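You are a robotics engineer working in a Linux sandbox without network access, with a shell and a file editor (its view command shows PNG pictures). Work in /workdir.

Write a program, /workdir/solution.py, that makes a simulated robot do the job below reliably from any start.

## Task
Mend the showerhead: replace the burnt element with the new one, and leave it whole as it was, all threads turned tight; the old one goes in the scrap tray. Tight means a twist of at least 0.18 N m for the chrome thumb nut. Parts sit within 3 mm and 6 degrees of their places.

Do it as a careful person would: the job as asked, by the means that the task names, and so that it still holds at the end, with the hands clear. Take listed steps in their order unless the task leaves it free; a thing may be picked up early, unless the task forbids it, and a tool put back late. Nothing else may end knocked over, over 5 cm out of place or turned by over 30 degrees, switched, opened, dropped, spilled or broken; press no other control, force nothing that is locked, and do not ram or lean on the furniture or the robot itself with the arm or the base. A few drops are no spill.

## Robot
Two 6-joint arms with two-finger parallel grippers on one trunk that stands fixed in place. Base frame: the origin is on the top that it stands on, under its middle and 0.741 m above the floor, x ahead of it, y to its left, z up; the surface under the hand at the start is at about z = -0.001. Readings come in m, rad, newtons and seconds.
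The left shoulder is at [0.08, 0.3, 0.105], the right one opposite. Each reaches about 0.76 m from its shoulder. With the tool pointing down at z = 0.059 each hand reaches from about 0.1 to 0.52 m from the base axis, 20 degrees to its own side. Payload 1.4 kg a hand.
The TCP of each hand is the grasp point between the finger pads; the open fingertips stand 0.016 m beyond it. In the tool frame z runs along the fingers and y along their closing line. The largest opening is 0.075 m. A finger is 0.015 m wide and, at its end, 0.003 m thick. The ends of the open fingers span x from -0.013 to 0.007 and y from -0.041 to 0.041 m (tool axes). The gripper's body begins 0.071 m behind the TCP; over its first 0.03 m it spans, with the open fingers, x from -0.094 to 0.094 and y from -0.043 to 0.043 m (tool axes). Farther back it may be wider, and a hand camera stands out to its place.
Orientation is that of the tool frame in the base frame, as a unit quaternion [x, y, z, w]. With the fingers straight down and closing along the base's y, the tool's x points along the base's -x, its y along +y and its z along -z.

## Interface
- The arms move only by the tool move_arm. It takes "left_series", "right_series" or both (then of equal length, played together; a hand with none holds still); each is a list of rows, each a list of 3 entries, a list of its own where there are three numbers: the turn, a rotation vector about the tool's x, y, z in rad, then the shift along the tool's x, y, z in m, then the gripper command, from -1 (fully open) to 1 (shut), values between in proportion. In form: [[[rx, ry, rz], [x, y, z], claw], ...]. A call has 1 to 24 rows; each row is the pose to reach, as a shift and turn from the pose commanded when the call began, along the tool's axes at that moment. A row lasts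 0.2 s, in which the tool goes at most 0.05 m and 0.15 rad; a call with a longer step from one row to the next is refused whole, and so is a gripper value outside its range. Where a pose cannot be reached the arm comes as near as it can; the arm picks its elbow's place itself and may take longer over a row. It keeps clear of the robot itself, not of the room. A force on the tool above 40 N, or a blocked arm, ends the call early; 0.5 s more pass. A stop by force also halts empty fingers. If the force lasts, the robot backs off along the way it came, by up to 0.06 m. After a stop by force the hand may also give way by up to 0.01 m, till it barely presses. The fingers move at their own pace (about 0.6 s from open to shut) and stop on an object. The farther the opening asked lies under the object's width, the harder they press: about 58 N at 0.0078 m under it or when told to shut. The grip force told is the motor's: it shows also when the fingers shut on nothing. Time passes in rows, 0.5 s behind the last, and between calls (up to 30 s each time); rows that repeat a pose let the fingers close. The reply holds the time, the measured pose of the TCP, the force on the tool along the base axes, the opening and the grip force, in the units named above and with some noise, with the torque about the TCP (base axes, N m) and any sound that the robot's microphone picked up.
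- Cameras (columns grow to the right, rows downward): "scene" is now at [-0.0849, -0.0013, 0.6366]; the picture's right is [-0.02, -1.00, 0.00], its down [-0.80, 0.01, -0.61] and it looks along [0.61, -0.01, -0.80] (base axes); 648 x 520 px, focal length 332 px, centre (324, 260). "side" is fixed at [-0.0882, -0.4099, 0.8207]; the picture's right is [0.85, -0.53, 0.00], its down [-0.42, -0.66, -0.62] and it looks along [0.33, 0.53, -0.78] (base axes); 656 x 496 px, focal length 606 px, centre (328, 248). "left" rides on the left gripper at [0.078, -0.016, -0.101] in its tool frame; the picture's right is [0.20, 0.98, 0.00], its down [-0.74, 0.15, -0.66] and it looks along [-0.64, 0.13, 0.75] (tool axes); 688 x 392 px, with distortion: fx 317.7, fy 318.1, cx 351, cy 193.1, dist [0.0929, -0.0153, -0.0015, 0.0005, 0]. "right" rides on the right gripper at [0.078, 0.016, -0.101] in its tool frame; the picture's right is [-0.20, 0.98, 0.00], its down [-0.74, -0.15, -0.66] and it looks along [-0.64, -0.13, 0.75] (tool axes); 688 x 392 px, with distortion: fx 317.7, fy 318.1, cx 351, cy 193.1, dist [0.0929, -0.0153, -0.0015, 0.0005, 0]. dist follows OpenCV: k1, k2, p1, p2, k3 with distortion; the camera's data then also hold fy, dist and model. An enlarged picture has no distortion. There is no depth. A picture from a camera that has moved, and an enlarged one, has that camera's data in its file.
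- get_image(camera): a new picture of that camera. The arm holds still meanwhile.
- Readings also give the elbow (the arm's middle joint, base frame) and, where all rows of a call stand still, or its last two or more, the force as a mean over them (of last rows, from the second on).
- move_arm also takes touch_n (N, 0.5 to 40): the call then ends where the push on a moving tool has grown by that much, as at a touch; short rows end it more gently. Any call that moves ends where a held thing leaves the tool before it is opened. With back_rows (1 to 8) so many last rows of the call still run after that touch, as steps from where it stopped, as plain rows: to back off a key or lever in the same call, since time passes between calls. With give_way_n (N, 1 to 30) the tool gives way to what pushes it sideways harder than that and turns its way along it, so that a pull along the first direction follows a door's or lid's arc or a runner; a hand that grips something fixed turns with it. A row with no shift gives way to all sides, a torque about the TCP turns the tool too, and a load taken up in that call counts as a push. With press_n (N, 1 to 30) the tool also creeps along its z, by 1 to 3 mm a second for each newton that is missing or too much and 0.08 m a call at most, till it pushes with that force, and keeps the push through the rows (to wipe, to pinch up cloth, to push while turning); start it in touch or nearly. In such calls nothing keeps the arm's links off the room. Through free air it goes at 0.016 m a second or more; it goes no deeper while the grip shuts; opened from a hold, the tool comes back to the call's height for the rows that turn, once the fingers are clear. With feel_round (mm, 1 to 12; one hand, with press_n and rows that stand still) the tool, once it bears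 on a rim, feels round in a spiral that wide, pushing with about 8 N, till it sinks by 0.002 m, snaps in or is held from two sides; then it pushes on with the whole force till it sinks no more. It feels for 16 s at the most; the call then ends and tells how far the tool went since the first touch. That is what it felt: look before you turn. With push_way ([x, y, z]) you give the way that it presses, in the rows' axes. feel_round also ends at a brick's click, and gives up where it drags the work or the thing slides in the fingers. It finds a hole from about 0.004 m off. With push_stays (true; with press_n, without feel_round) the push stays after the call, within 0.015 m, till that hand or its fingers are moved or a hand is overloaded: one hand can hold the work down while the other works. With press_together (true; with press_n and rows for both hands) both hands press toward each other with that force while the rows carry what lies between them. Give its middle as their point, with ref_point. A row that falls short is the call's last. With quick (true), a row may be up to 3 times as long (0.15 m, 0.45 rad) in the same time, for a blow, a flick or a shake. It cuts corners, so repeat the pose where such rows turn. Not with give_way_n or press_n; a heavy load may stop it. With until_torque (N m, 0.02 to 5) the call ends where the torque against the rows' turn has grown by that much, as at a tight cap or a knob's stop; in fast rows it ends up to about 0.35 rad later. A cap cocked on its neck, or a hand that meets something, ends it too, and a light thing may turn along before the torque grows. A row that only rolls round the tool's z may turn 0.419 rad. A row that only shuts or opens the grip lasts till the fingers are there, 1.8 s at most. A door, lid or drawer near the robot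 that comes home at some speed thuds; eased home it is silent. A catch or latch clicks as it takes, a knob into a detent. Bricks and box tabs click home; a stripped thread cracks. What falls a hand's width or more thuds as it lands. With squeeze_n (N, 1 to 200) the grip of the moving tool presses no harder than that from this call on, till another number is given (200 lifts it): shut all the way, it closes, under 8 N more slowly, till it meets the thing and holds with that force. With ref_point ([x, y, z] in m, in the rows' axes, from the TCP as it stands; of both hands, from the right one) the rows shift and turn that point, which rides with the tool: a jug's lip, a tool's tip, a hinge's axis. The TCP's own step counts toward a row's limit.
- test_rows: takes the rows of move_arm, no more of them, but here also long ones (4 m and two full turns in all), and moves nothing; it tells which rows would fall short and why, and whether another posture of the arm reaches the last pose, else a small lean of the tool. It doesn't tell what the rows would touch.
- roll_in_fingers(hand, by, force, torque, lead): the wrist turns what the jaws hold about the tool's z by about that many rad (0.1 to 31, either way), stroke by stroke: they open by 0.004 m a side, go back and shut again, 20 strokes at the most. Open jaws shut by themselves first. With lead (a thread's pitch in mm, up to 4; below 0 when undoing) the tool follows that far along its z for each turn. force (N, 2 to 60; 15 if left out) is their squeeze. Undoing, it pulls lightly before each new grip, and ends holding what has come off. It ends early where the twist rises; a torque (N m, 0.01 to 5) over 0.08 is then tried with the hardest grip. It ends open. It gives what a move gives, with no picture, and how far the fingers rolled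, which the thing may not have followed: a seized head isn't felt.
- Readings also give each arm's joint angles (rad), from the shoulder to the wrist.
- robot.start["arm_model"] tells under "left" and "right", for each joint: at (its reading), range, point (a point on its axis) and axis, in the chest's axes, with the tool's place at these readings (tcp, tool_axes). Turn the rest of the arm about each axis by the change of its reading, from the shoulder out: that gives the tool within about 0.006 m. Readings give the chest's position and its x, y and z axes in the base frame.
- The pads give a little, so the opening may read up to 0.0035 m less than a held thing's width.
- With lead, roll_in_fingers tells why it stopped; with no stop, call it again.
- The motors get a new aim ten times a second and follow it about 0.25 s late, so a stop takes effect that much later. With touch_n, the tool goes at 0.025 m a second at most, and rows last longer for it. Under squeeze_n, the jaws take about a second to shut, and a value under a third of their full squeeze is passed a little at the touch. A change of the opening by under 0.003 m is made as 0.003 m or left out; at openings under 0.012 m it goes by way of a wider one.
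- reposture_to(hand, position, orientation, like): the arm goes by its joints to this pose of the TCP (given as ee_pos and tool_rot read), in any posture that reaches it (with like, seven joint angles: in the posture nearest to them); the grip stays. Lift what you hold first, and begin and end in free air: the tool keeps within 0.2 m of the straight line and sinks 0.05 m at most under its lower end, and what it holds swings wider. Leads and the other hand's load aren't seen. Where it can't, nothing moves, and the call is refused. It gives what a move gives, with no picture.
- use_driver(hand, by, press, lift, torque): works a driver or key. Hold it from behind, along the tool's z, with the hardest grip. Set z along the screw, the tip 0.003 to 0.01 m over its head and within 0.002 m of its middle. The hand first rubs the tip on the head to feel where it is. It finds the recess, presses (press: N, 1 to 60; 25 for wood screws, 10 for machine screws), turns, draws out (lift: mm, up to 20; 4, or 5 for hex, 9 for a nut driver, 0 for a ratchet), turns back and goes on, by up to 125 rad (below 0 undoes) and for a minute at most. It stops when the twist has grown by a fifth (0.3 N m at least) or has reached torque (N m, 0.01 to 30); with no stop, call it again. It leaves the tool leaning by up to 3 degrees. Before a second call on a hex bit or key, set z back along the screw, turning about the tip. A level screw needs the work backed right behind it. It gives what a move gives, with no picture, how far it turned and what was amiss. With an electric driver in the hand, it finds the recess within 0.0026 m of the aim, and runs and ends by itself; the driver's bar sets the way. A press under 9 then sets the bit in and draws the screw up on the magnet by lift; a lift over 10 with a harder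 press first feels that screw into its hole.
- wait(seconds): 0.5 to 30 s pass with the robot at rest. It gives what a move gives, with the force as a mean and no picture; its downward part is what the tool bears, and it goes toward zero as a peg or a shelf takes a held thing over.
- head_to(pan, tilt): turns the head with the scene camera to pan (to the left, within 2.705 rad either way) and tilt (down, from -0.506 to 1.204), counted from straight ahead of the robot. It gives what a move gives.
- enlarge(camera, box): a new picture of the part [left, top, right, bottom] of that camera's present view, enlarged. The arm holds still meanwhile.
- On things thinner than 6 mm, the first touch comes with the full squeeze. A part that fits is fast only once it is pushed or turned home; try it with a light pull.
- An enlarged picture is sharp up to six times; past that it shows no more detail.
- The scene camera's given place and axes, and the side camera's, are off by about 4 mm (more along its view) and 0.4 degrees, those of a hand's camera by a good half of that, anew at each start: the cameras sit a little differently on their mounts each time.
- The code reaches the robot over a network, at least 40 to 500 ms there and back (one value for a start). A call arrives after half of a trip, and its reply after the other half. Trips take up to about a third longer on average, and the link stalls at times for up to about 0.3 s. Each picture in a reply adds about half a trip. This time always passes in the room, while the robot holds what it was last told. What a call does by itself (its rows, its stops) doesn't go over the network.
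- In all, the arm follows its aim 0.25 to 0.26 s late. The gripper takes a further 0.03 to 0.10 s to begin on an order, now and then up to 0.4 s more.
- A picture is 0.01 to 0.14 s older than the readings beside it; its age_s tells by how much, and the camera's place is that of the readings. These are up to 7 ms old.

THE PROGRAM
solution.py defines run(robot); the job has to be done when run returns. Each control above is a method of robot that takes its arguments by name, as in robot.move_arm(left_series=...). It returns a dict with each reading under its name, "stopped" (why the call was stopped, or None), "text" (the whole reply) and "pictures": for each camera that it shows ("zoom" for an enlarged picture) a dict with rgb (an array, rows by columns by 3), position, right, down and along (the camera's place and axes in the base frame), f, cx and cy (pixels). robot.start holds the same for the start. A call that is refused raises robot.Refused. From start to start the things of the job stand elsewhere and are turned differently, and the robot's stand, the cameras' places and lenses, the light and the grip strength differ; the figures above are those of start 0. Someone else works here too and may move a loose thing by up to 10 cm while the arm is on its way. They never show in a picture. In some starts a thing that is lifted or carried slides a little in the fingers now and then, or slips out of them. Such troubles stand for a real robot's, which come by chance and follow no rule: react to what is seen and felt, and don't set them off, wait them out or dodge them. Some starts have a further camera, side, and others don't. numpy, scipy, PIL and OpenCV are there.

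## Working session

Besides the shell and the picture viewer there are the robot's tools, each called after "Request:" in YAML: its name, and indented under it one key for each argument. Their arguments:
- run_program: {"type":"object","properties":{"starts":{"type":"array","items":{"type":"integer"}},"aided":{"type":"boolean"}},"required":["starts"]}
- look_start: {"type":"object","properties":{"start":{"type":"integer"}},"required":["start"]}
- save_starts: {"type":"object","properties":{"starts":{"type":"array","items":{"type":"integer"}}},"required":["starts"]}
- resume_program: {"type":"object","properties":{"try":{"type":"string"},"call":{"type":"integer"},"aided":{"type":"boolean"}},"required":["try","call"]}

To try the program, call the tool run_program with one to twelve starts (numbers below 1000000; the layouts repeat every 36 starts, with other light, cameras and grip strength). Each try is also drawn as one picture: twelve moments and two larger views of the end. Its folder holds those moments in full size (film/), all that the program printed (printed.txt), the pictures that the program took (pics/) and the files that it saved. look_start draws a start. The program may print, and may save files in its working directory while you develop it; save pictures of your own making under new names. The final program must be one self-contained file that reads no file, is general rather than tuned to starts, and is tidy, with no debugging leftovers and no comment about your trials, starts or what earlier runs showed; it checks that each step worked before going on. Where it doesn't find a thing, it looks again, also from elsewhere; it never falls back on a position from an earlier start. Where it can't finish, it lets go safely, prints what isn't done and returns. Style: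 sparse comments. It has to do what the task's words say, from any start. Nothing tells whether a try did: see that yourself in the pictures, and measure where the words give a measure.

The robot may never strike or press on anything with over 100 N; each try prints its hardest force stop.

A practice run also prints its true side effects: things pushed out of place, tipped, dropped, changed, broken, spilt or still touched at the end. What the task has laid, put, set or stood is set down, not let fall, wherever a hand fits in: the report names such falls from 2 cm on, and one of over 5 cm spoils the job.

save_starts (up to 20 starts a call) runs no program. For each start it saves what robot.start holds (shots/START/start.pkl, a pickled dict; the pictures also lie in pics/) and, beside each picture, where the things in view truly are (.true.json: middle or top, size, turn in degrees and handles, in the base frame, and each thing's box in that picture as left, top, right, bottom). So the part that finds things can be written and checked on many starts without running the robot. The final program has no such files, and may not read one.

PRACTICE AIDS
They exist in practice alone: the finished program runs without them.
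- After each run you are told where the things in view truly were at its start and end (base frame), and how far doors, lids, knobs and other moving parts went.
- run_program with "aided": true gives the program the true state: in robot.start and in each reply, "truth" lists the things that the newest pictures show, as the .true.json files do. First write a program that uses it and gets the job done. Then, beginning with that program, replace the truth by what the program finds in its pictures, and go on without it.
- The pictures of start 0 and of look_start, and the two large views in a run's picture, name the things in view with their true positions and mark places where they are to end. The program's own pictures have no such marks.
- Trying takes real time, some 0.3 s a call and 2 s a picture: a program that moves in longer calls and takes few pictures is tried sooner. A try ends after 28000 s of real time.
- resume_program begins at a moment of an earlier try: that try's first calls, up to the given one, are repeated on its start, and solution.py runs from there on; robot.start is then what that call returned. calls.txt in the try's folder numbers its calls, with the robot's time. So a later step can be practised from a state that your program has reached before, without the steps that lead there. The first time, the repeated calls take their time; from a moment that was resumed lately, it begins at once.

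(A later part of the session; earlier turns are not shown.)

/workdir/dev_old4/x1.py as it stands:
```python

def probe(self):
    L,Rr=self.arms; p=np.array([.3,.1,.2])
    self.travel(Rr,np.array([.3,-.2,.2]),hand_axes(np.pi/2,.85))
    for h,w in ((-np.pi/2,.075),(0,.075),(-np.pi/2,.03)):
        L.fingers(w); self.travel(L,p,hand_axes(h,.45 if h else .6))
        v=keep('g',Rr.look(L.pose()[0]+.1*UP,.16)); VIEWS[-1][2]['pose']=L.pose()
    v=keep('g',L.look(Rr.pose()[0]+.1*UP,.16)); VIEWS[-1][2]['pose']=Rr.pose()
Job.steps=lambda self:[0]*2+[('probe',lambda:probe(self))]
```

```bash
cd /workdir && cat dev/vis.py dev/shapes.py dev/scene.py
```

```text
import functools
import itertools

import cv2
import numpy as np
from scipy.optimize import least_squares
from scipy.spatial.transform import Rotation as Rot

UP = np.array([0.0, 0.0, 1.0])
MM = 1e-3


def unit(v):
    return v / np.linalg.norm(v, axis=-1, keepdims=True)


def turn(v):
    return Rot.from_rotvec(v).as_matrix()


def level(angle):
    return np.array([np.cos(angle), np.sin(angle), 0.0])


def apart(a, b):
    return np.linalg.norm((a - b)[..., :2], axis=-1)


def wrap(angle):
    return (angle + np.pi) % (2 * np.pi) - np.pi


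class Shape:
    """Solid of revolution. An outline lists (radius, height, crease shows) in mm, anticlockwise."""

    CELL = 0.2 * MM

    def __init__(self, *outlines):
        self.outlines = [np.array(o, float) * [MM, MM, 1] for o in outlines]
        self.corners = np.vstack(self.outlines)[:, :2]
        self.radius, self.height = self.corners.max(0)
        solid = np.zeros((int(self.height / self.CELL) + 8, int(self.radius / self.CELL) + 4), np.uint8)
        for o in self.outlines:
            cv2.fillPoly(solid, [np.round(o[:, :2] / self.CELL + [0, 3]).astype(np.int32)], 1)
        self.solid = cv2.erode(solid, np.ones((5, 5), np.uint8))

    def gap(self, offsets):
        """How near points, given from the foot, come to the upright shape or to the space beneath it."""
        return (np.c_[apart(offsets, 0), offsets[:, 2]][:, None] - self.corners).max(2).min()

    def depth(self, height, axis):
        """How far the leaning shape reaches below the point at this height on its axis."""
        return ((self.corners - [0, height]) @ [np.hypot(*axis[:2]), -axis[2]]).max()

    def edges(self, eye, foot, axis, spacing):
        """Points and tangents of the contours and creases seen from eye."""
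        ez = (eye - foot) @ axis
        ex = eye - foot - ez * axis
        rho = np.linalg.norm(ex)
        points, tangents = [], []
        for o in self.outlines:
            side = np.roll(o[:, :2], -1, 0) - o[:, :2]
            gain = side[:, 1] * rho
            bias = -side[:, 1] * o[:, 0] - side[:, 0] * (ez - o[:, 1])
            for i, (r, h, crease) in enumerate(o):
                if crease < 0:
                    continue
                if r > 0:
                    phi = np.linspace(-np.pi, np.pi, int(2 * np.pi * r / spacing) + 8, endpoint=False)
                    before, after = (gain[k] * np.cos(phi) + bias[k] > 0 for k in (i - 1, i))
                    convex = side[i - 1, 0] * side[i, 1] > side[i - 1, 1] * side[i, 0]
                    phi = phi[(before != after) & convex | before & after & (crease > 0)]
                    points.append(np.c_[r * np.cos(phi), r * np.sin(phi), np.full(len(phi), h)])
                    tangents.append(np.c_[-np.sin(phi), np.cos(phi), 0 * phi])
                if abs(bias[i]) < abs(gain[i]) and r + side[i, 0] / 2 > 0:
                    n = int(np.hypot(*side[i]) / spacing) + 1
                    rh = o[i, :2] + np.outer((np.arange(n) + 0.5) / n, side[i])
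                    c = -bias[i] / gain[i]
                    for s in (np.sqrt(1 - c * c), -np.sqrt(1 - c * c)):
                        spread = np.array([[c, s, 0], [0, 0, 1]])
                        points.append(rh @ spread)
                        tangents.append(np.tile(unit(side[i]) @ spread, (n, 1)))
        points, tangents = np.vstack(points), np.vstack(tangents)
        ray = unit([rho, 0, ez] - points)
        share = np.cumsum(np.linalg.norm(np.cross(tangents, ray), axis=1))
        keep = np.diff(np.floor(share), prepend=0) > 0
        points, tangents, ray = points[keep], tangents[keep], ray[keep]
        way = np.linspace(0.06, 1, 50) ** 2 * np.hypot(2 * self.radius, self.height)
        probe = points[:, None] + ray[:, None] * way[:, None]
        col = np.hypot(probe[..., 0], probe[..., 1]) / self.CELL + 0.5
        row = probe[..., 2] / self.CELL + 3.5
        rows, cols = self.solid.shape
        seen = ~self.solid[row.clip(0, rows - 1).astype(int), col.clip(0, cols - 1).astype(int)].any(1)
        frame = np.array([ex / rho, np.cross(axis, ex / rho), axis])
        return foot + points[seen] @ frame, tangents[seen] @ frame


class Fingertips:
    """Outline of the open fingers as the hand's camera sees it, in the tool frame."""

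    height = 0.0
    CORNERS = np.array([(-17.8, 37.5, 0), (-4.55, 37.5, 14.86), (6.3, 37.5, 14.86), (6.3, 40.2, 14.86),
                        (6.3, 42.15, 4)]) * MM

    def edges(self, eye, foot, axis, spacing):
        points, tangents = [], []
        for corners in (self.CORNERS, self.CORNERS * [1, -1, 1]):
            for a, b, n in zip(corners, corners[1:], (14, 8, 4, 14)):
                points.append(a + np.outer((np.arange(n) + 0.5) / n, b - a))
                tangents.append(np.tile(unit(b - a), (n, 1)))
        return foot + np.vstack(points), np.vstack(tangents)


def camera_pose(picture):
    axes = Rot.from_matrix([picture['right'], picture['down'], picture['along']]).as_matrix()
    return np.array(picture['position'], float), axes


class View:
    """An undistorted picture, with its camera's pose corrected by a turn and a shift."""

    def __init__(self, picture, spin=np.eye(3), shift=np.zeros(3)):
        self.rgb = np.ascontiguousarray(picture['rgb'])
        eye, axes = camera_pose(picture)
        self.eye, self.axes = spin @ eye + shift, axes @ spin.T
        self.f = picture['f']
        self.centre = np.array([picture['cx'], picture['cy']]) - 0.5
        self.size = np.array(self.rgb.shape[1::-1])
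        tone = np.log(cv2.GaussianBlur(self.rgb.astype(np.float32), (0, 0), 0.8) + 40)
        self.tone = tone @ np.float32([[0.33, 1, -0.6], [0.34, 0, 1.2], [0.33, -1, -0.6]])

    def pixels(self, points):
        y = (np.asarray(points) - self.eye) @ self.axes.T
        return self.f * y[..., :2] / np.maximum(y[..., 2:], 1e-3) + self.centre

    def rays(self, pixels):
        xy = (np.asarray(pixels, float) - self.centre) / self.f
        return unit(np.concatenate([xy, np.ones_like(xy[..., :1])], -1) @ self.axes)

    def on_level(self, pixels, z):
        ray = self.rays(pixels)
        return self.eye + ray * (z - self.eye[2]) / ray[..., 2:]

    def inside(self, pixels, margin=0):
        return ((pixels >= margin) & (pixels <= self.size - 1 - margin)).all(-1)

    def outline(self, shape, foot, axis, spacing=4.0):
        reach = np.linalg.norm(foot + axis * shape.height / 2 - self.eye)
        points, tangents = shape.edges(self.eye, foot, axis, spacing * reach / self.f)
        at = self.pixels(points)
        along = unit(self.pixels(points + 1e-5 * tangents) - at)
        return points, at, along[:, ::-1] * [1, -1]

    def nearest_edges(self, at, normal, reach):
        """Offset along each normal to the likeliest image edge, and that edge's weight."""
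        n = int(2 * reach) + 3
        steps = np.arange(-n - 1, n + 2)
        grid = at[:, None] + normal[:, None] * steps[:, None]
        along = (normal[:, ::-1] * [1, -1])[:, None]
        lines = [cv2.remap(self.tone, (grid + k * along).astype(np.float32), None, cv2.INTER_LINEAR,
                           borderMode=cv2.BORDER_REPLICATE) for k in (-2, 0, 2)]
        line = sum(lines) / 3
        across = np.linalg.norm(line[:, 2:] - line[:, :-2], axis=2) / 2
        skew = np.linalg.norm(lines[2] - lines[0], axis=2)[:, 2:-2] / 4
        a, b, c = across[:, :-2], across[:, 1:-1], across[:, 2:]
        offset = steps[2:-2] + 0.5 * (c - a) / np.maximum(2 * b - a - c, 1e-6)
        weight = (b >= a) * (b > c) * b ** 2 / (b ** 2 + 0.02 ** 2 + (3 * skew) ** 2)
        best = (weight * b ** 0.3 * np.exp(-0.5 * (offset / reach) ** 2)).argmax(1)
        pick = np.arange(len(at)), best
        return offset[pick].clip(-n, n), weight[pick]

    def fit(self, shape, foot, axis, play=5 * MM, lean=0.05, reach=6.0):
        """Refine a pose on the image's edges; play and lean say how far off it may be."""
        mid = shape.height / 2
        start, axis0 = foot + mid * axis, axis
        centre = start.copy()
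        prior = np.diag(np.r_[np.ones(3) / play, np.ones(3) / lean] ** 2)
        for width in np.r_[np.geomspace(reach, 1.5, 6), 1.5, 1.5]:
            points, at, normal = self.outline(shape, centre - mid * axis, axis)
            ok = self.inside(at, 4)
            if ok.sum() < 12:
                return foot, axis0, 0.0
            points, at, normal = points[ok], at[ok], normal[ok]
            offset, weight = self.nearest_edges(at, normal, width)
            slope = np.stack([((self.pixels(points + 1e-6 * e) - at) * normal).sum(1) for e in np.eye(3)], 1) * 1e6
            jac = np.c_[slope, np.cross(points - centre, slope)]
            pull = prior @ np.r_[start - centre, np.cross(axis, axis0)]
            step = np.zeros(6)
            for scale in np.geomspace(width, max(0.7, width / 3), 4):
                w = 0.5 * weight / (1 + ((offset - jac @ step) / scale) ** 2) ** 2
                step = np.linalg.solve(jac.T * w @ jac + prior, jac.T * w @ offset + pull)
            centre, axis = centre + step[:3], turn(step[3:]) @ axis
        return centre - mid * axis, axis, float(np.mean(weight * np.exp(-0.5 * (offset - jac @ step) ** 2)))

    def search(self, shape, foot, axis, play, lean=0.05, depths=(0.0,)):
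        """Slide the outline over the image, within play of foot, and fit the best matches."""
        shrink, ways = 3, 12
        lift = axis * shape.height / 2
        reach = np.linalg.norm(foot + lift - self.eye)
        n = int(play / reach * self.f / shrink) + 1
        tone = cv2.resize(self.tone, None, fx=1 / shrink, fy=1 / shrink, interpolation=cv2.INTER_AREA)
        gx, gy = cv2.Sobel(tone, -1, 1, 0) / 8, cv2.Sobel(tone, -1, 0, 1) / 8
        maps = []
        for angle in np.arange(ways) * np.pi / ways:
            across = ((gx * np.cos(angle) + gy * np.sin(angle)) ** 2).sum(2)
            skew = ((gy * np.cos(angle) - gx * np.sin(angle)) ** 2).sum(2)
            match = (across / (across + 9 * skew + 0.04 ** 2)).astype(np.float32)
            maps.append(np.pad(cv2.GaussianBlur(match, (0, 0), 1), 2 * n + 2, constant_values=0.1))
        guesses = []
        for depth in depths:
            centre = self.eye + (foot + lift - self.eye) * (1 + depth / reach)
            _, at, normal = self.outline(shape, centre - lift, axis, 6)
            ok = self.inside(at, -n * shrink)
            cells = np.round((at[ok] + 0.5) / shrink - 0.5).astype(int) + n + 2
            way = np.round(np.arctan2(normal[ok, 1], normal[ok, 0]) / np.pi * ways).astype(int) % ways
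            votes = np.zeros((2 * n + 1, 2 * n + 1), np.float32)
            for (x, y), k in zip(cells, way):
                votes += maps[k][y:y + 2 * n + 1, x:x + 2 * n + 1] / len(way)
            for y, x in np.argwhere((votes == cv2.dilate(votes, np.ones((5, 5)))) & (votes > 0.8 * votes.max())):
                ray = self.rays(self.pixels(centre) + shrink * np.array([x - n, y - n]))
                guesses.append((votes[y, x], self.eye + ray * (reach + depth) - lift))
        starts = [guess for _, guess in sorted(guesses, key=lambda g: -g[0])[:4]] + [foot]
        return max((self.fit(shape, start, axis, min(play, 10 * MM), lean) for start in starts), key=lambda r: r[2])

    def resting(self, shape, spot, axis, play, give, lean):
        """Find a shape that rests within play of spot, at that height within give."""
        half = shape.height / 2
        middle = spot + shape.depth(half, axis) * UP
        foot, found, _ = self.search(shape, middle - half * axis, axis, play, lean, np.arange(-2, 3) * play / 4)
        middle = self.on_level(self.pixels(foot + half * found), middle[2])
        return self.search(shape, middle - half * axis, axis, give, 1.5 * lean, (-give, 0, give))

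    def standing(self, shape, spot, play, give):
        return self.resting(shape, spot, UP, play, give, 0.01)[::2]

    def placed(self, shape, spot, play, give, upright):
        """Find a shape that stands or, unless upright, may have fallen over. Returns its spot, foot, axis and score."""
        attitudes = [(UP, 0.01), (-UP, 0.01)] + [(level(angle), 0.1) for angle in np.radians(np.arange(0, 360, 30))]
        foot, axis, score = max((self.resting(shape, spot, axis, play, give, lean)
                                 for axis, lean in attitudes[:1 if upright else None]), key=lambda r: r[2])
        return foot + shape.height / 2 * axis - shape.depth(shape.height / 2, axis) * UP, foot, axis, score

    def tumbled(self, shape, middle, play):
        """Find a shape in any attitude."""
        axes = [np.sqrt(1 - z * z) * level(2.4 * i) + z * UP for i, z in enumerate(np.linspace(0.99, -0.99, 70))]
        return max((self.search(shape, middle - shape.height / 2 * axis, axis, play, 0.2, np.arange(-3, 4) * play / 4)
                    for axis in axes), key=lambda r: r[2])


class Part:
    """Heights in mm: grip and hole above its own foot, seat above the body's foot. Weight and squeeze in N."""

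    def __init__(self, name, outline, seat, grip, waist, hole, width, weight, squeeze):
        self.name, self.shape, self.weight, self.squeeze = name, Shape(outline), weight, squeeze
        self.seated = [(r, h + seat, crease) for r, h, crease in outline]
        self.seat, self.grip, self.waist, self.hole, self.width = np.array([seat, grip, waist, hole, width]) * MM
        self.opening = self.width + 18 * MM


HARDEST = 200
BODY = [(0, 0, 0), (37, 0, 0), (46, 5.6, 0), (53.1, 20, 0), (56, 40, 0), (56, 52, 0), (53.6, 52, 1), (52, 52, 1),
        (49.6, 52, 0), (49.6, 40, 0), (22.15, 40, 0), (22.15, 46.2, 1), (19.3, 46.2, 0), (19.3, 40, 0),
        (14.7, 40, 1), (13.2, 40, 1), (8.7, 40, 1), (7.2, 40, 1), (2.65, 40, 0), (2.65, 110, 0), (1.5, 111, 0),
        (0, 111, 0)]
ELEMENT = [(0, 0, 0), (18, 0, 0), (18.5, 0.5, 0), (18.5, 5.35, 0), (17.85, 6, 1), (12, 6, -1), (12, 26.4, -1),
           (13.5, 26.4, 0), (13.5, 35.35, 0), (12.85, 36, 1), (4.1, 36, 1), (0, 36, 0)]
CUP = [(24.2, 0, 1), (26.75, 0, 1), (26.75, 38.4, 0), (24.95, 42, 1), (3.45, 42, 1), (0, 42, 0), (0, 39, -1),
       (24.2, 39, -1)]
DOME = [(0, 0, 0), (49, 0, -1), (49, 6, 0), (56, 6, 0), (56, 10, 0), (54.1, 26, 0), (49.1, 37, 0), (44, 40, 0),
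        (17, 40, 1), (16.1, 52.3, 0), (14.9, 54, 1), (3.45, 54, 1), (0, 54, 0)]
KNOB = [(0, 0, 0), (12.7, 0, 0), (12.85, 13, 0), (9.95, 17, 1), (0, 17.5, -1)]
OLD = Part('burnt element', ELEMENT, seat=40, grip=34.5, waist=29, hole=0, width=25.5, weight=0.3, squeeze=30)
NEW = Part('new element', ELEMENT, seat=40, grip=34.5, waist=29, hole=0, width=25.5, weight=0.3, squeeze=30)
CHAMBER = Part('heating chamber', CUP, seat=40, grip=36, waist=24, hole=39, width=53, weight=0.3, squeeze=25)
PLATE = Part('spray plate', DOME, seat=46, grip=53, waist=53, hole=37, width=30.5, weight=0.9, squeeze=30)
NUT = Part('thumb nut', KNOB, seat=100, grip=13, waist=7, hole=0, width=24.6, weight=0.3, squeeze=HARDEST)
PIPE = Shape([(0, 0, -1), (13.5, 0, -1), (13.5, 0.1, 0), (13.5, 29, 0), (10.5, 29, 1), (10.5, 42, 0), (0, 42, 0)])
POST = Shape([(0, 0, 0), (14, 0, 0), (14, 39, 0), (0, 39, 0)])
STUD = Shape([(0, 0, -1), (2.65, 0, 0), (2.65, 10, 0), (1.5, 11, 0), (0, 11, 0)])
PIPE_HEIGHT, PIPE_WIDTH, STUD_TIP = 25 * MM, 26 * MM, 111 * MM
LEAD = 1 * MM / (2 * np.pi)
PARTS_TRAY, SCRAP_TRAY, TRAY_FLOOR = (0.26, 0.2), (0.18, 0.13), 4 * MM


def head_shape(stack):
    if PLATE in stack:
        stud = [(2.65, 100, 0)] + BODY[-3:]
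        return Shape(BODY[:5] + [(56, 52, 1)] + PLATE.seated[4:-1] + stud, *[NUT.seated] * (NUT in stack))
    return Shape(BODY, *[part.seated for part in stack[-1:]])


class Plan:
    """The table from above, made from one view."""

    CELL = 3 * MM

    def __init__(self, view, z):
        x, y = np.mgrid[0.03:0.62:self.CELL, -0.58:0.68:self.CELL]
        self.points = np.dstack([x, y, np.full_like(x, z)])
        pixels = view.pixels(self.points + 6 * MM * UP)
        self.seen = view.inside(pixels)
        rgb = cv2.remap(view.rgb, pixels.astype(np.float32), None, cv2.INTER_LINEAR)
        hue = -np.diff(np.log(cv2.GaussianBlur(rgb.astype(np.float32), (0, 0), 0.8) + 20))
        samples = hue[self.seen & (x < 0.45) & (y > -0.15) & (y < 0.55)][::20]
        votes = self.alike(samples, samples[:, None])
        self.table = np.median(samples[votes[votes.sum(1).argmax()]], 0)
        self.hue = (hue - self.table) * self.seen[..., None]

    @staticmethod
    def alike(hues, hue):
        return np.linalg.norm(hues - hue, axis=-1) < 0.06 + 0.2 * np.linalg.norm(hue, axis=-1)

    @staticmethod
    def beyond(offsets, size, yaw):
        """Distance outside a rectangle, negative inside."""
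        return (abs(offsets[..., :2] @ turn(yaw * UP)[:2, :2]) - np.divide(size, 2)).max(-1)

    def tray(self, size, redder):
        """Middle, yaw and size of the rectangle that is redder (1) or greener (-1) than the table, or None."""
        tint = (redder * self.hue[..., 0]).clip(-0.05, 0.5)
        n = int((np.hypot(*size) / 2 + 0.03) / self.CELL)
        offsets = np.dstack(np.mgrid[-n:n + 1, -n:n + 1]) * self.CELL
        found = []
        for yaw in np.radians(np.arange(-90, 90, 2)):
            out = self.beyond(offsets, size, yaw)
            inner, outer = abs(out + 0.01) < 0.01, abs(out - 0.01) < 0.01
            contrast = cv2.filter2D(tint, -1, inner / inner.sum() - outer / outer.sum())
            found.append((contrast.max(), self.points.reshape(-1, 3)[contrast.argmax()], yaw))
        contrast, middle, yaw = max(found, key=lambda f: f[0])
        fill = np.median(tint[self.beyond(self.points - middle, size, yaw) < 0])
        return (middle, yaw, size) if contrast > max(0.07, 0.55 * fill) else None

    def room(self, trays):
        """For each cell, how far the bare, flat surface reaches round it, and that surface's point."""
        hue = self.hue + self.table
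        bare = self.alike(hue, self.table)
        points = self.points.copy()
        for middle, yaw, size in trays:
            out = self.beyond(points - middle, size, yaw)
            floor = out < -10 * MM
            bare = bare & (out > 3 * MM) | floor & self.alike(hue, np.median(hue[floor], 0))
            points[floor] += TRAY_FLOOR * UP
        bare = cv2.medianBlur(np.pad(bare & self.seen, 3).astype(np.uint8), 5)
        return cv2.distanceTransform(bare, cv2.DIST_L2, 5)[3:-3, 3:-3] * self.CELL, points


def pipe_yaw(view, foot):
    """Direction of the pale pipe on the body, and how well its outline fits."""
    angles = np.radians(np.arange(-180, 180, 3))
    blue = np.log(cv2.GaussianBlur(view.rgb[..., 2].astype(np.float32), (0, 0), 2) + 20)

    def strip(angle, side):
        line = foot + PIPE_HEIGHT * UP + np.outer(np.arange(70, 96, 3) * MM, level(angle)) + side * level(angle + np.pi / 2)
        return cv2.remap(blue, view.pixels(line[None]).astype(np.float32), None, cv2.INTER_LINEAR,
                         borderMode=cv2.BORDER_REPLICATE)

    pale = np.array([np.mean(strip(a, 0) - np.maximum(strip(a, 0.02), strip(a, -0.02))) for a in angles])
    peaks = np.flatnonzero((pale >= np.roll(pale, 1)) & (pale >= np.roll(pale, -1)))
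    found = []
    for i in peaks[np.argsort(-pale[peaks])[:3]]:
        start, axis, score = view.fit(PIPE, foot + PIPE_HEIGHT * UP + 0.07 * level(angles[i]), level(angles[i]), 3 * MM, 0.04, 10)
        middle = view.on_level(view.pixels(start + 0.02 * axis), foot[2] + PIPE_HEIGHT) - foot
        found.append((np.arctan2(middle[1], middle[0]), score + 0.5 * min(pale[i], 0.4)))
    return max(found, key=lambda f: f[1])
```

```bash
cd /workdir && cat dev/arm.py dev/hooks.py dev/x1.py
```

```text
class Trouble(Exception):
    pass


class Stopped(Trouble):
    pass


def turn_between(a, b):
    """Rotation vector from orientation a to orientation b, in base axes."""
    return Rot.from_matrix(b @ a.T).as_rotvec()


def between(start, end, pace, spin, least=0.0):
    """Evenly spaced poses after start, up to end."""
    swing = turn_between(start[1], end[1])
    n = int(max(np.linalg.norm(end[0] - start[0]) / pace, np.linalg.norm(swing) / spin, least)) + 1
    return [(start[0] + t * (end[0] - start[0]), turn(t * swing) @ start[1]) for t in np.arange(1, n + 1) / n]


def hand_axes(heading, tilt):
    """Tool orientation with a level closing line and the fingers tilted from straight down toward heading."""
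    return turn([0, 0, heading]) @ turn([0, -tilt, 0]) @ np.diag([-1.0, 1.0, -1.0])


class Link:
    """The robot and its newest readings."""

    def __init__(self, robot):
        self.robot = robot
        self.state = dict(robot.start)
        self.heard = ''

    def call(self, name, **arguments):
        reply = getattr(self.robot, name)(**arguments)
        self.state.update(reply)
        self.heard += str(reply.get('heard', ''))
        return reply

    def move(self, series, **options):
        """Play the poses given for each arm."""
        for arm, poses in series.items():
            options.update(arm.rows(poses))
        reply = self.call('move_arm', **options)
        short = 'out of reach' in reply['text']
        for arm, poses in series.items():
            arm.sent = poses[-1]
            if reply['stopped'] or short:
                arm.give_in(strained=not reply['stopped'])
        if reply['stopped']:
            raise Stopped(reply['stopped'])
        if short:
            note('SHORT', [(k, v) for k, v in reply.items() if 'out of reach' in k])
            raise Trouble('a move fell short')

    def enlarge(self, camera, pinhole, point, radius):
        """Enlarged picture of a ball given in the camera's axes."""
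        size = np.array(pinhole['rgb'].shape[1::-1], float)
        depth = max(point[2], 0.03)
        half = size * np.clip(pinhole['f'] * radius / depth / size[1], 0.07, 0.5)
        middle = np.clip(pinhole['f'] * point[:2] / depth + [pinhole['cx'], pinhole['cy']], half, size - half)
        box = np.r_[middle - half, middle + half].round(1).clip(0, np.r_[size, size])
        return self.call('enlarge', camera=camera, box=box.tolist())['pictures']['zoom']


class Camera:
    """A camera that stands still. Its shift brings it into agreement with the arms."""

    def __init__(self, link, name):
        self.link, self.name, self.shift = link, name, np.zeros(3)
        self.pinhole = link.call('get_image', camera=name)['pictures'][name]

    def look(self, point, radius):
        eye, axes = camera_pose(self.pinhole)
        picture = self.link.enlarge(self.name, self.pinhole, axes @ (point - eye - self.shift), radius)
        return View(picture, shift=self.shift)


class Arm:
    """One arm. Its poses are those of the fingertip pads, with the readings corrected by the calibration."""

    JOINTS = [0, 1, 3, 4, 5, 6]
    FRICTION = np.array([8, 8.4, 8.4, 24, 20, 15]) * 1e-3
    STIFFNESS = np.array([80, 80, 80, 10, 10, 10])
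    SCATTER = np.array([1, 1.2, 1.2, 1.5, 1.5, 10]) * 1e-3
    OPEN, PAD = 75 * MM, 7 * MM * UP
    BLADE = np.array([(6.3, 8), (-4.5, 8), (-22, -11), (-41, -31), (-60, -52), (-95, -62), (-97, -78),
                      (6.3, -78), (6.3, -58), (6.3, -36), (6.3, -14), (-30, -55)]) * MM

    def __init__(self, link, side):
        self.link, self.side = link, side
        model = link.state['arm_model'][side]
        chest = np.array(link.state['chest position'])
        self.zero, self.limits, self.axes, points = (np.array(model[k])[self.JOINTS]
                                                     for k in ('at', 'range', 'axis', 'point'))
        self.axes, self.points = unit(self.axes), points + chest
        self.tool = np.array(model['tcp']) + chest, Rot.from_matrix(np.transpose(model['tool_axes'])).as_matrix()
        self.base = self.points[0] * [1, 1, 0]
        self.pinhole = link.state['pictures'][side]
        eye, axes = camera_pose(self.pinhole)
        self.eye, self.sight = (eye - self.read('ee_pos')) @ self.tool[1], axes @ self.tool[1]
        self.mount = np.zeros(3)
        self.error = np.zeros(8)
        self.learnt = np.zeros((2, 6))
        self.burden = 0.0
        self.goal = self.zero.copy()
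        self.sent = self.tool
        self.width = self.OPEN
        self.part = None

    def read(self, name):
        return np.array(self.link.state[f'{self.side}_{name}'])

    def chain(self, q):
        spin, shift, axes, points = np.eye(3), np.zeros(3), [], []
        for axis, point, step in zip(self.axes, self.points, turn(self.axes * (q - self.zero)[:, None])):
            axes.append(spin @ axis)
            points.append(spin @ point + shift)
            spin, shift = spin @ step, shift + spin @ (point - step @ point)
        return spin @ self.tool[0] + shift, spin @ self.tool[1], np.array(axes), np.array(points)

    def jacobian(self, q, tip=np.zeros(3)):
        p, _, axes, points = self.chain(q)
        return np.vstack([np.cross(axes, p + tip - points).T, axes.T])

    def load(self, q):
        """Joint torques from the arm's own weight."""
        p, _, axes, points = self.chain(q)
        masses = [(1.2, points[2], 2), (1.0, points[3], 3), (0.9, (2 * points[5] + p) / 3, 6)]
        return -9.8 * sum(m * np.cross(axes, at - points)[:, 2] * (np.arange(6) < n) for m, at, n in masses)

    def drag(self, q):
        """How far each joint's command must lead it to stop at q, moving backward and forward."""
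        load = self.load(q)
        bias = self.burden * self.jacobian(q)[2] / self.STIFFNESS - 0.0007 * load
        return bias + np.outer([-1, 1], self.FRICTION + 0.0025 * abs(load)) + self.learnt

    def learn(self, way, miss, gain):
        """Correct the leads by what the joints that moved have missed."""
        self.learnt += gain * miss * abs(way) * np.where(np.outer([-1, 1], way) > 0, 1, 0.3)
        self.learnt = self.learnt.clip(-0.018, 0.018)

    def true_pose(self, q):
        p, R = self.chain(q + self.error[:6] + self.load(q) * np.repeat(self.error[6:], 3))[:2]
        return p + R @ self.PAD, R

    def solve(self, p, R, seed, margin):
        """Joint readings that give this pose, or None."""
        q = np.array(seed)
        for _ in range(40):
            p1, R1 = self.true_pose(q)
            miss = np.r_[p - p1, turn_between(R1, R)]
            if np.abs(miss).max() < 2e-5:
                return q if np.all((q > self.limits[:, 0] + margin) & (q < self.limits[:, 1] - margin)) else None
            jac = self.jacobian(q)
            step = np.linalg.solve(jac.T @ jac + 1e-5 * np.eye(6), jac.T @ miss)
            q += step * min(1, 0.4 / np.abs(step).max())
        return None

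    def joints(self):
        """Joint readings, sharpened by the finer reading of the TCP."""
        q = self.read('joint angles')[self.JOINTS]
        return q + np.linalg.pinv(self.jacobian(q)[:3]) @ (self.read('ee_pos') - self.chain(q)[0])

    def pose(self):
        return self.true_pose(self.joints())

    def aim(self):
        return self.true_pose(self.goal)

    def heading(self, point):
        return np.arctan2(*(point - self.base)[1::-1])

    def correction(self, q):
        """Turn and shift from the camera's pose as read to its true one."""
        (p0, R0), (p1, R1) = self.chain(q)[:2], self.true_pose(q)
        return R1 @ R0.T, p1 + R1 @ (self.mount - self.PAD) - R1 @ R0.T @ p0

    def picture(self, point, radius):
        p, R = self.pose()
        seen_at = self.sight @ ((point - p) @ R + self.PAD - self.eye - self.mount)
        return self.link.enlarge(self.side, self.pinhole, seen_at, radius)

    def look(self, point, radius):
        return View(self.picture(point, radius), *self.correction(self.joints()))

    def find_mount(self):
        """Find how the camera sits on the hand from the open fingers in its view."""
        p, R = self.chain(self.joints())[:2]
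        view = View(self.picture(self.pose()[0], 40 * MM), R.T, -p @ R)
        shift, _, score = view.search(Fingertips(), np.zeros(3), UP, 8 * MM, 1e-5, np.arange(-9, 10, 3) * MM)
        if score > 0.4:
            self.mount = -shift
        return score > 0.4

    def rows(self, poses):
        p0, R0 = self.sent
        claw = float(1 - 2 * self.width / self.OPEN)
        rows = [[(turn_between(R0, R) @ R0).tolist(), ((p - p0) @ R0).tolist(), claw] for p, R in poses]
        return {f'{self.side}_series': rows}

    def give_in(self, strained=False):
        """Take up the pose at which a move broke off; motors that still strain tell where they aim."""
        self.goal = self.joints()
        torques = np.r_[self.read('force'), self.read('torque')] @ self.jacobian(self.goal)
        self.sent = self.chain(self.goal - strained * torques / self.STIFFNESS)[:2]

    def play(self, path, **options):
        poses = [self.sent]
        for q in path:
            poses += between(poses[-1], self.chain(q)[:2], 48 * MM, 0.148)
        for i in range(1, len(poses), 24):
            self.link.move({self: poses[i:i + 24]}, **options)

    def unhindered(self, path):
        """Whether the robot's own body leaves room for this joint path."""
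        poses = [self.chain(q)[:2] for q in path[::-(len(path) // 24 + 1)][::-1]]
        return 'fall short' not in self.link.call('test_rows', **self.rows(poses))['text']

    def reposture(self, p, R):
        """Go by the joints, which also makes the commanded pose known."""
        q = self.reach(p, R, self.zero)
        p, R = self.chain(q)[:2]
        reply = self.link.call('reposture_to', hand=self.side, position=p.tolist(),
                               orientation=Rot.from_matrix(R).as_quat().tolist(), like=np.insert(q, 2, 0).tolist())
        self.goal, self.sent = q, (p, R)
        if reply['stopped']:
            self.give_in()
            raise Trouble(reply['stopped'])

    def reach(self, p, R, seed):
        """Joints for this pose, with the fingers tilted outward as far as the wrist needs."""
        for extra in np.arange(0, 0.8, 0.04):
            q = self.solve(p, turn(-extra * level(self.heading(p) + np.pi / 2)) @ R, seed, 0.01)
            if q is not None:
                return q
        raise Trouble(f'the {self.side} arm cannot reach {np.round(p, 3)}')

    def route(self, poses, pace=30 * MM):
        """Joint path through the poses, bending round the arm's base."""
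        path, start = [self.goal], self.aim()
        for p, R in poses:
            swing = self.heading(p) - self.heading(start[0])
            back = turn(-swing * UP)
            least = max(np.linalg.norm(p - start[0]) / pace, np.linalg.norm(turn_between(start[1], R)) / 0.13)
            steps = between((start[0] - self.base, start[1]), (back @ (p - self.base), back @ R), pace, 0.13, least)
            for i, (p1, R1) in enumerate(steps, 1):
                forth = turn(swing * i / len(steps) * UP)
                path.append(self.reach(self.base + forth @ p1, forth @ R1, path[-1]))
            start = p, R
        return path

    def hull(self, p, R, opening):
        """Points on the fingers and round the camera."""
        x, z = self.BLADE.T
        outer = opening / 2 + np.minimum(5.4 * MM - 0.3 * z, 23 * MM)
        camera = self.eye - self.PAD + list(itertools.product((-17 * MM, 17 * MM), repeat=3))
        return p + np.vstack([np.c_[x, outer, z], np.c_[x, -outer, z], camera]) @ R.T

    def suits(self, p, R):
        """Whether the pose is well in reach, with the hand's camera clear of the arm's base and the trunk."""
        eye = p + R @ (self.eye - self.PAD)
        return (apart(eye, self.base) > 0.108 and apart(eye, 0 * UP) > (0.115 if eye[2] < 0.12 else 0.08)
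                and self.solve(p, R, self.zero, 0.06) is not None)

    def can_visit(self, *poses, burdens=()):
        """Whether the hand can come down through these poses and bear these loads at the last one."""
        if not all(self.suits(*pose) for pose in poses):
            return False
        p, R = poses[0]
        try:
            path = self.route([(np.r_[p[:2], max(p[2], 0.15)], R), *poses], 60 * MM)
        except Trouble:
            return False
        loaded = [path[-1] + burden * self.jacobian(path[-1])[2] / self.STIFFNESS for burden in burdens]
        return self.unhindered(path) and all(self.unhindered(path + [q]) for q in loaded)

    def follow(self, path, free=True, **options):
        """Run a joint path, leading each joint by its friction, and come to rest in the middle of the dead band."""
        if np.abs(np.subtract(path, path[0])).max() > 0.1 and not self.unhindered(path):
            raise Trouble(f'the {self.side} arm has no room to move')
        rows, lead = [], np.zeros(6)
        for before, q in zip(path, path[1:]):
            way = np.clip((q - before) * (len(path) - 1) / 0.004, -1, 1)
            lead += np.clip(way - lead, -0.5, 0.5)
            back, forth = self.drag(q)
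            rows.append(q + (back * (1 - lead) + forth * (1 + lead)) / 2)
        rows += [q + (back * (1 - way) + forth * (1 + way)) / 2] * 4 + [q + (back + forth) / 2]
        self.goal, start = q, self.joints()
        self.play(rows, **options)
        if free:
            end = self.joints()
            self.learn(np.trunc(way) * (abs(end - start) > 0.004), q - end, 0.5)

    def move(self, p, R=None, pace=30 * MM, free=True, **options):
        """Returns how far above its aim the hand came to rest."""
        self.follow(self.route([(p, self.aim()[1] if R is None else R)], pace), free, **options)
        return self.pose()[0][2] - p[2]

    def sidle(self, p, R, drop=0.0):
        """Come to the pose from the left, so that the base joint's play always lies the same way."""
        self.move(p + 6 * MM * level(self.heading(p) + np.pi / 2) + drop * UP, R, 8 * MM)
        self.move(p, R, 3 * MM)

    def trim(self, tolerance=1 * MM, tip=np.zeros(3), tries=10):
        """Nudge the fewest joints past their friction till the point at tip from the hand is where it is aimed."""
        weight, learnt = np.array([1, 1, 0.4, 0.04, 0.04, 0.02]), self.learnt.copy()
        for _ in range(tries):
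            q = self.joints()
            jac = self.jacobian(q, tip) * weight[:, None]
            miss = jac @ (self.goal - q)
            if np.linalg.norm(miss) < tolerance:
                return True
            plans = []
            for used in itertools.islice(itertools.product((0, 1), repeat=6), 1, None):
                step = np.linalg.lstsq(jac * used, miss, rcond=None)[0] * used
                scatter = ((jac * used * self.SCATTER) ** 2).sum()
                plans.append((((jac @ step - miss) ** 2).sum() + scatter, step))
            step = min(plans, key=lambda plan: plan[0])[1]
            back, forth = self.drag(q)
            middle = (back + forth) / 2
            self.play([q + step + np.select([step > 0, step < 0], [forth, back], middle)] * 5 + [q + step + middle])
            moved = self.joints() - q
            self.learn(np.sign(step), step - moved + 0.0015 * np.sign(step) * (abs(moved) < abs(step) / 3), 0.7)
        self.learnt = learnt
        return False

    def fingers(self, width, force=None):
        self.width = width
        self.link.move({self: [self.sent] * 2}, **({'squeeze_n': force} if force else {}))

    def grips(self, width):
        return self.width == 0 and abs(self.read('grip_width') - width) < 4.5 * MM

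import pickle, time, traceback
np.set_printoptions(precision=3, suppress=True, linewidth=200)
def note(*a):
    with open('dbg.txt','a') as f: print(*a, file=f)
TRUTH={}; NCALL=[0]; VIEWS=[]
_call=Link.call
def call(self,name,**k):
    NCALL[0]+=1; r=_call(self,name,**k)
    for t in r.get('truth',[]):
        o=TRUTH.get(t['name'])
        if o and o['centre'][2]<.12 and 'centre' in t and 'centre' in o and np.linalg.norm(np.subtract(t['centre'],o['centre']))>.02 and min(np.linalg.norm(np.subtract(t['centre'],self.state[s+'_ee_pos'])) for s in('left','right'))>.06: note('MOVED',NCALL[0],t['name'],o['centre'],t['centre'],t.get('tilt'))
        if 'centre' in t: TRUTH[t['name']]=t
    if r['stopped']: note('STOP',NCALL[0],r['stopped'],r.get('left_ee_pos'),r.get('right_ee_pos'))
    if r.get('heard'): note('HEARD',NCALL[0],r['heard'])
    return r
Link.call=call
def st(a): return f"#{NCALL[0]} miss={((a.pose()[0]-a.aim()[0])*1000).round(1)} F={a.read('force')} Tz={a.read('torque')[2]} w={a.read('grip_width')*1000:.1f}"
def tr(*keys): return ' | '.join(f"{n.split()[0 if 'element' in n else -1]}:{(np.array(t['centre'])*1000).round().astype(int)} y{t['yaw']:.0f} t{t.get('tilt')}" for k in keys for n,t in TRUTH.items() if k in n)
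def keep(tag,v):
    VIEWS.append((f'{tag} {NCALL[0]}',dict(rgb=v.rgb,position=v.eye,right=v.axes[0],down=v.axes[1],along=v.axes[2],f=v.f,cx=v.centre[0]+.5,cy=v.centre[1]+.5),dict(TRUTH))); return v
PARTS={p.name:p for p in (OLD,NEW,CHAMBER,PLATE,NUT)}
def run(robot):
    class P(pickle.Pickler):
        def persistent_id(s,o):
            if o is robot: return 'robot'
            if o is robot.Refused: return 'refused'
            if isinstance(o,Part): return o.name
            if isinstance(o,type) and o in (Job,Arm,Link,Camera,Trouble): return o.__name__
    class U(pickle.Unpickler):
        def persistent_load(s,k): return {'robot':robot,'refused':robot.Refused,**PARTS}.get(k) or globals()[k]
    first=0
    if RESUME:
        job,first,NCALL[0],t=U(open(RESUME,'rb')).load(); TRUTH.update(t); job.link.state.update(robot.start)
    else: job=Job(robot)
    try:
        for i,(name,*step) in list(enumerate(job.steps()))[first:]:
            P(open(f'c{i}.pkl','wb')).dump((job,i,NCALL[0],TRUTH)); note('==',i,name,NCALL[0],job.link.state['time'])
            job.persist(*step)
        note('== DONE',NCALL[0],tr(''))
    except Exception: note('== FAIL',traceback.format_exc())
    pickle.dump(VIEWS,open('views.pkl','wb'))

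def probe(self):
    L=self.left; self.fast,self.dropped={OLD},set(); L.part=CHAMBER; self.stack.remove(CHAMBER); L.width=0; L.give_in(); NCALL[0]=338
    self.recover(); self.persist(self.take_off,CHAMBER)
Job.steps=lambda self:[0]*5+[('probe',lambda:probe(self)),('end',lambda:0)]
_p=Job.persist
Job.persist=lambda s,f,*a: f() if not a else _p(s,f,*a)
```

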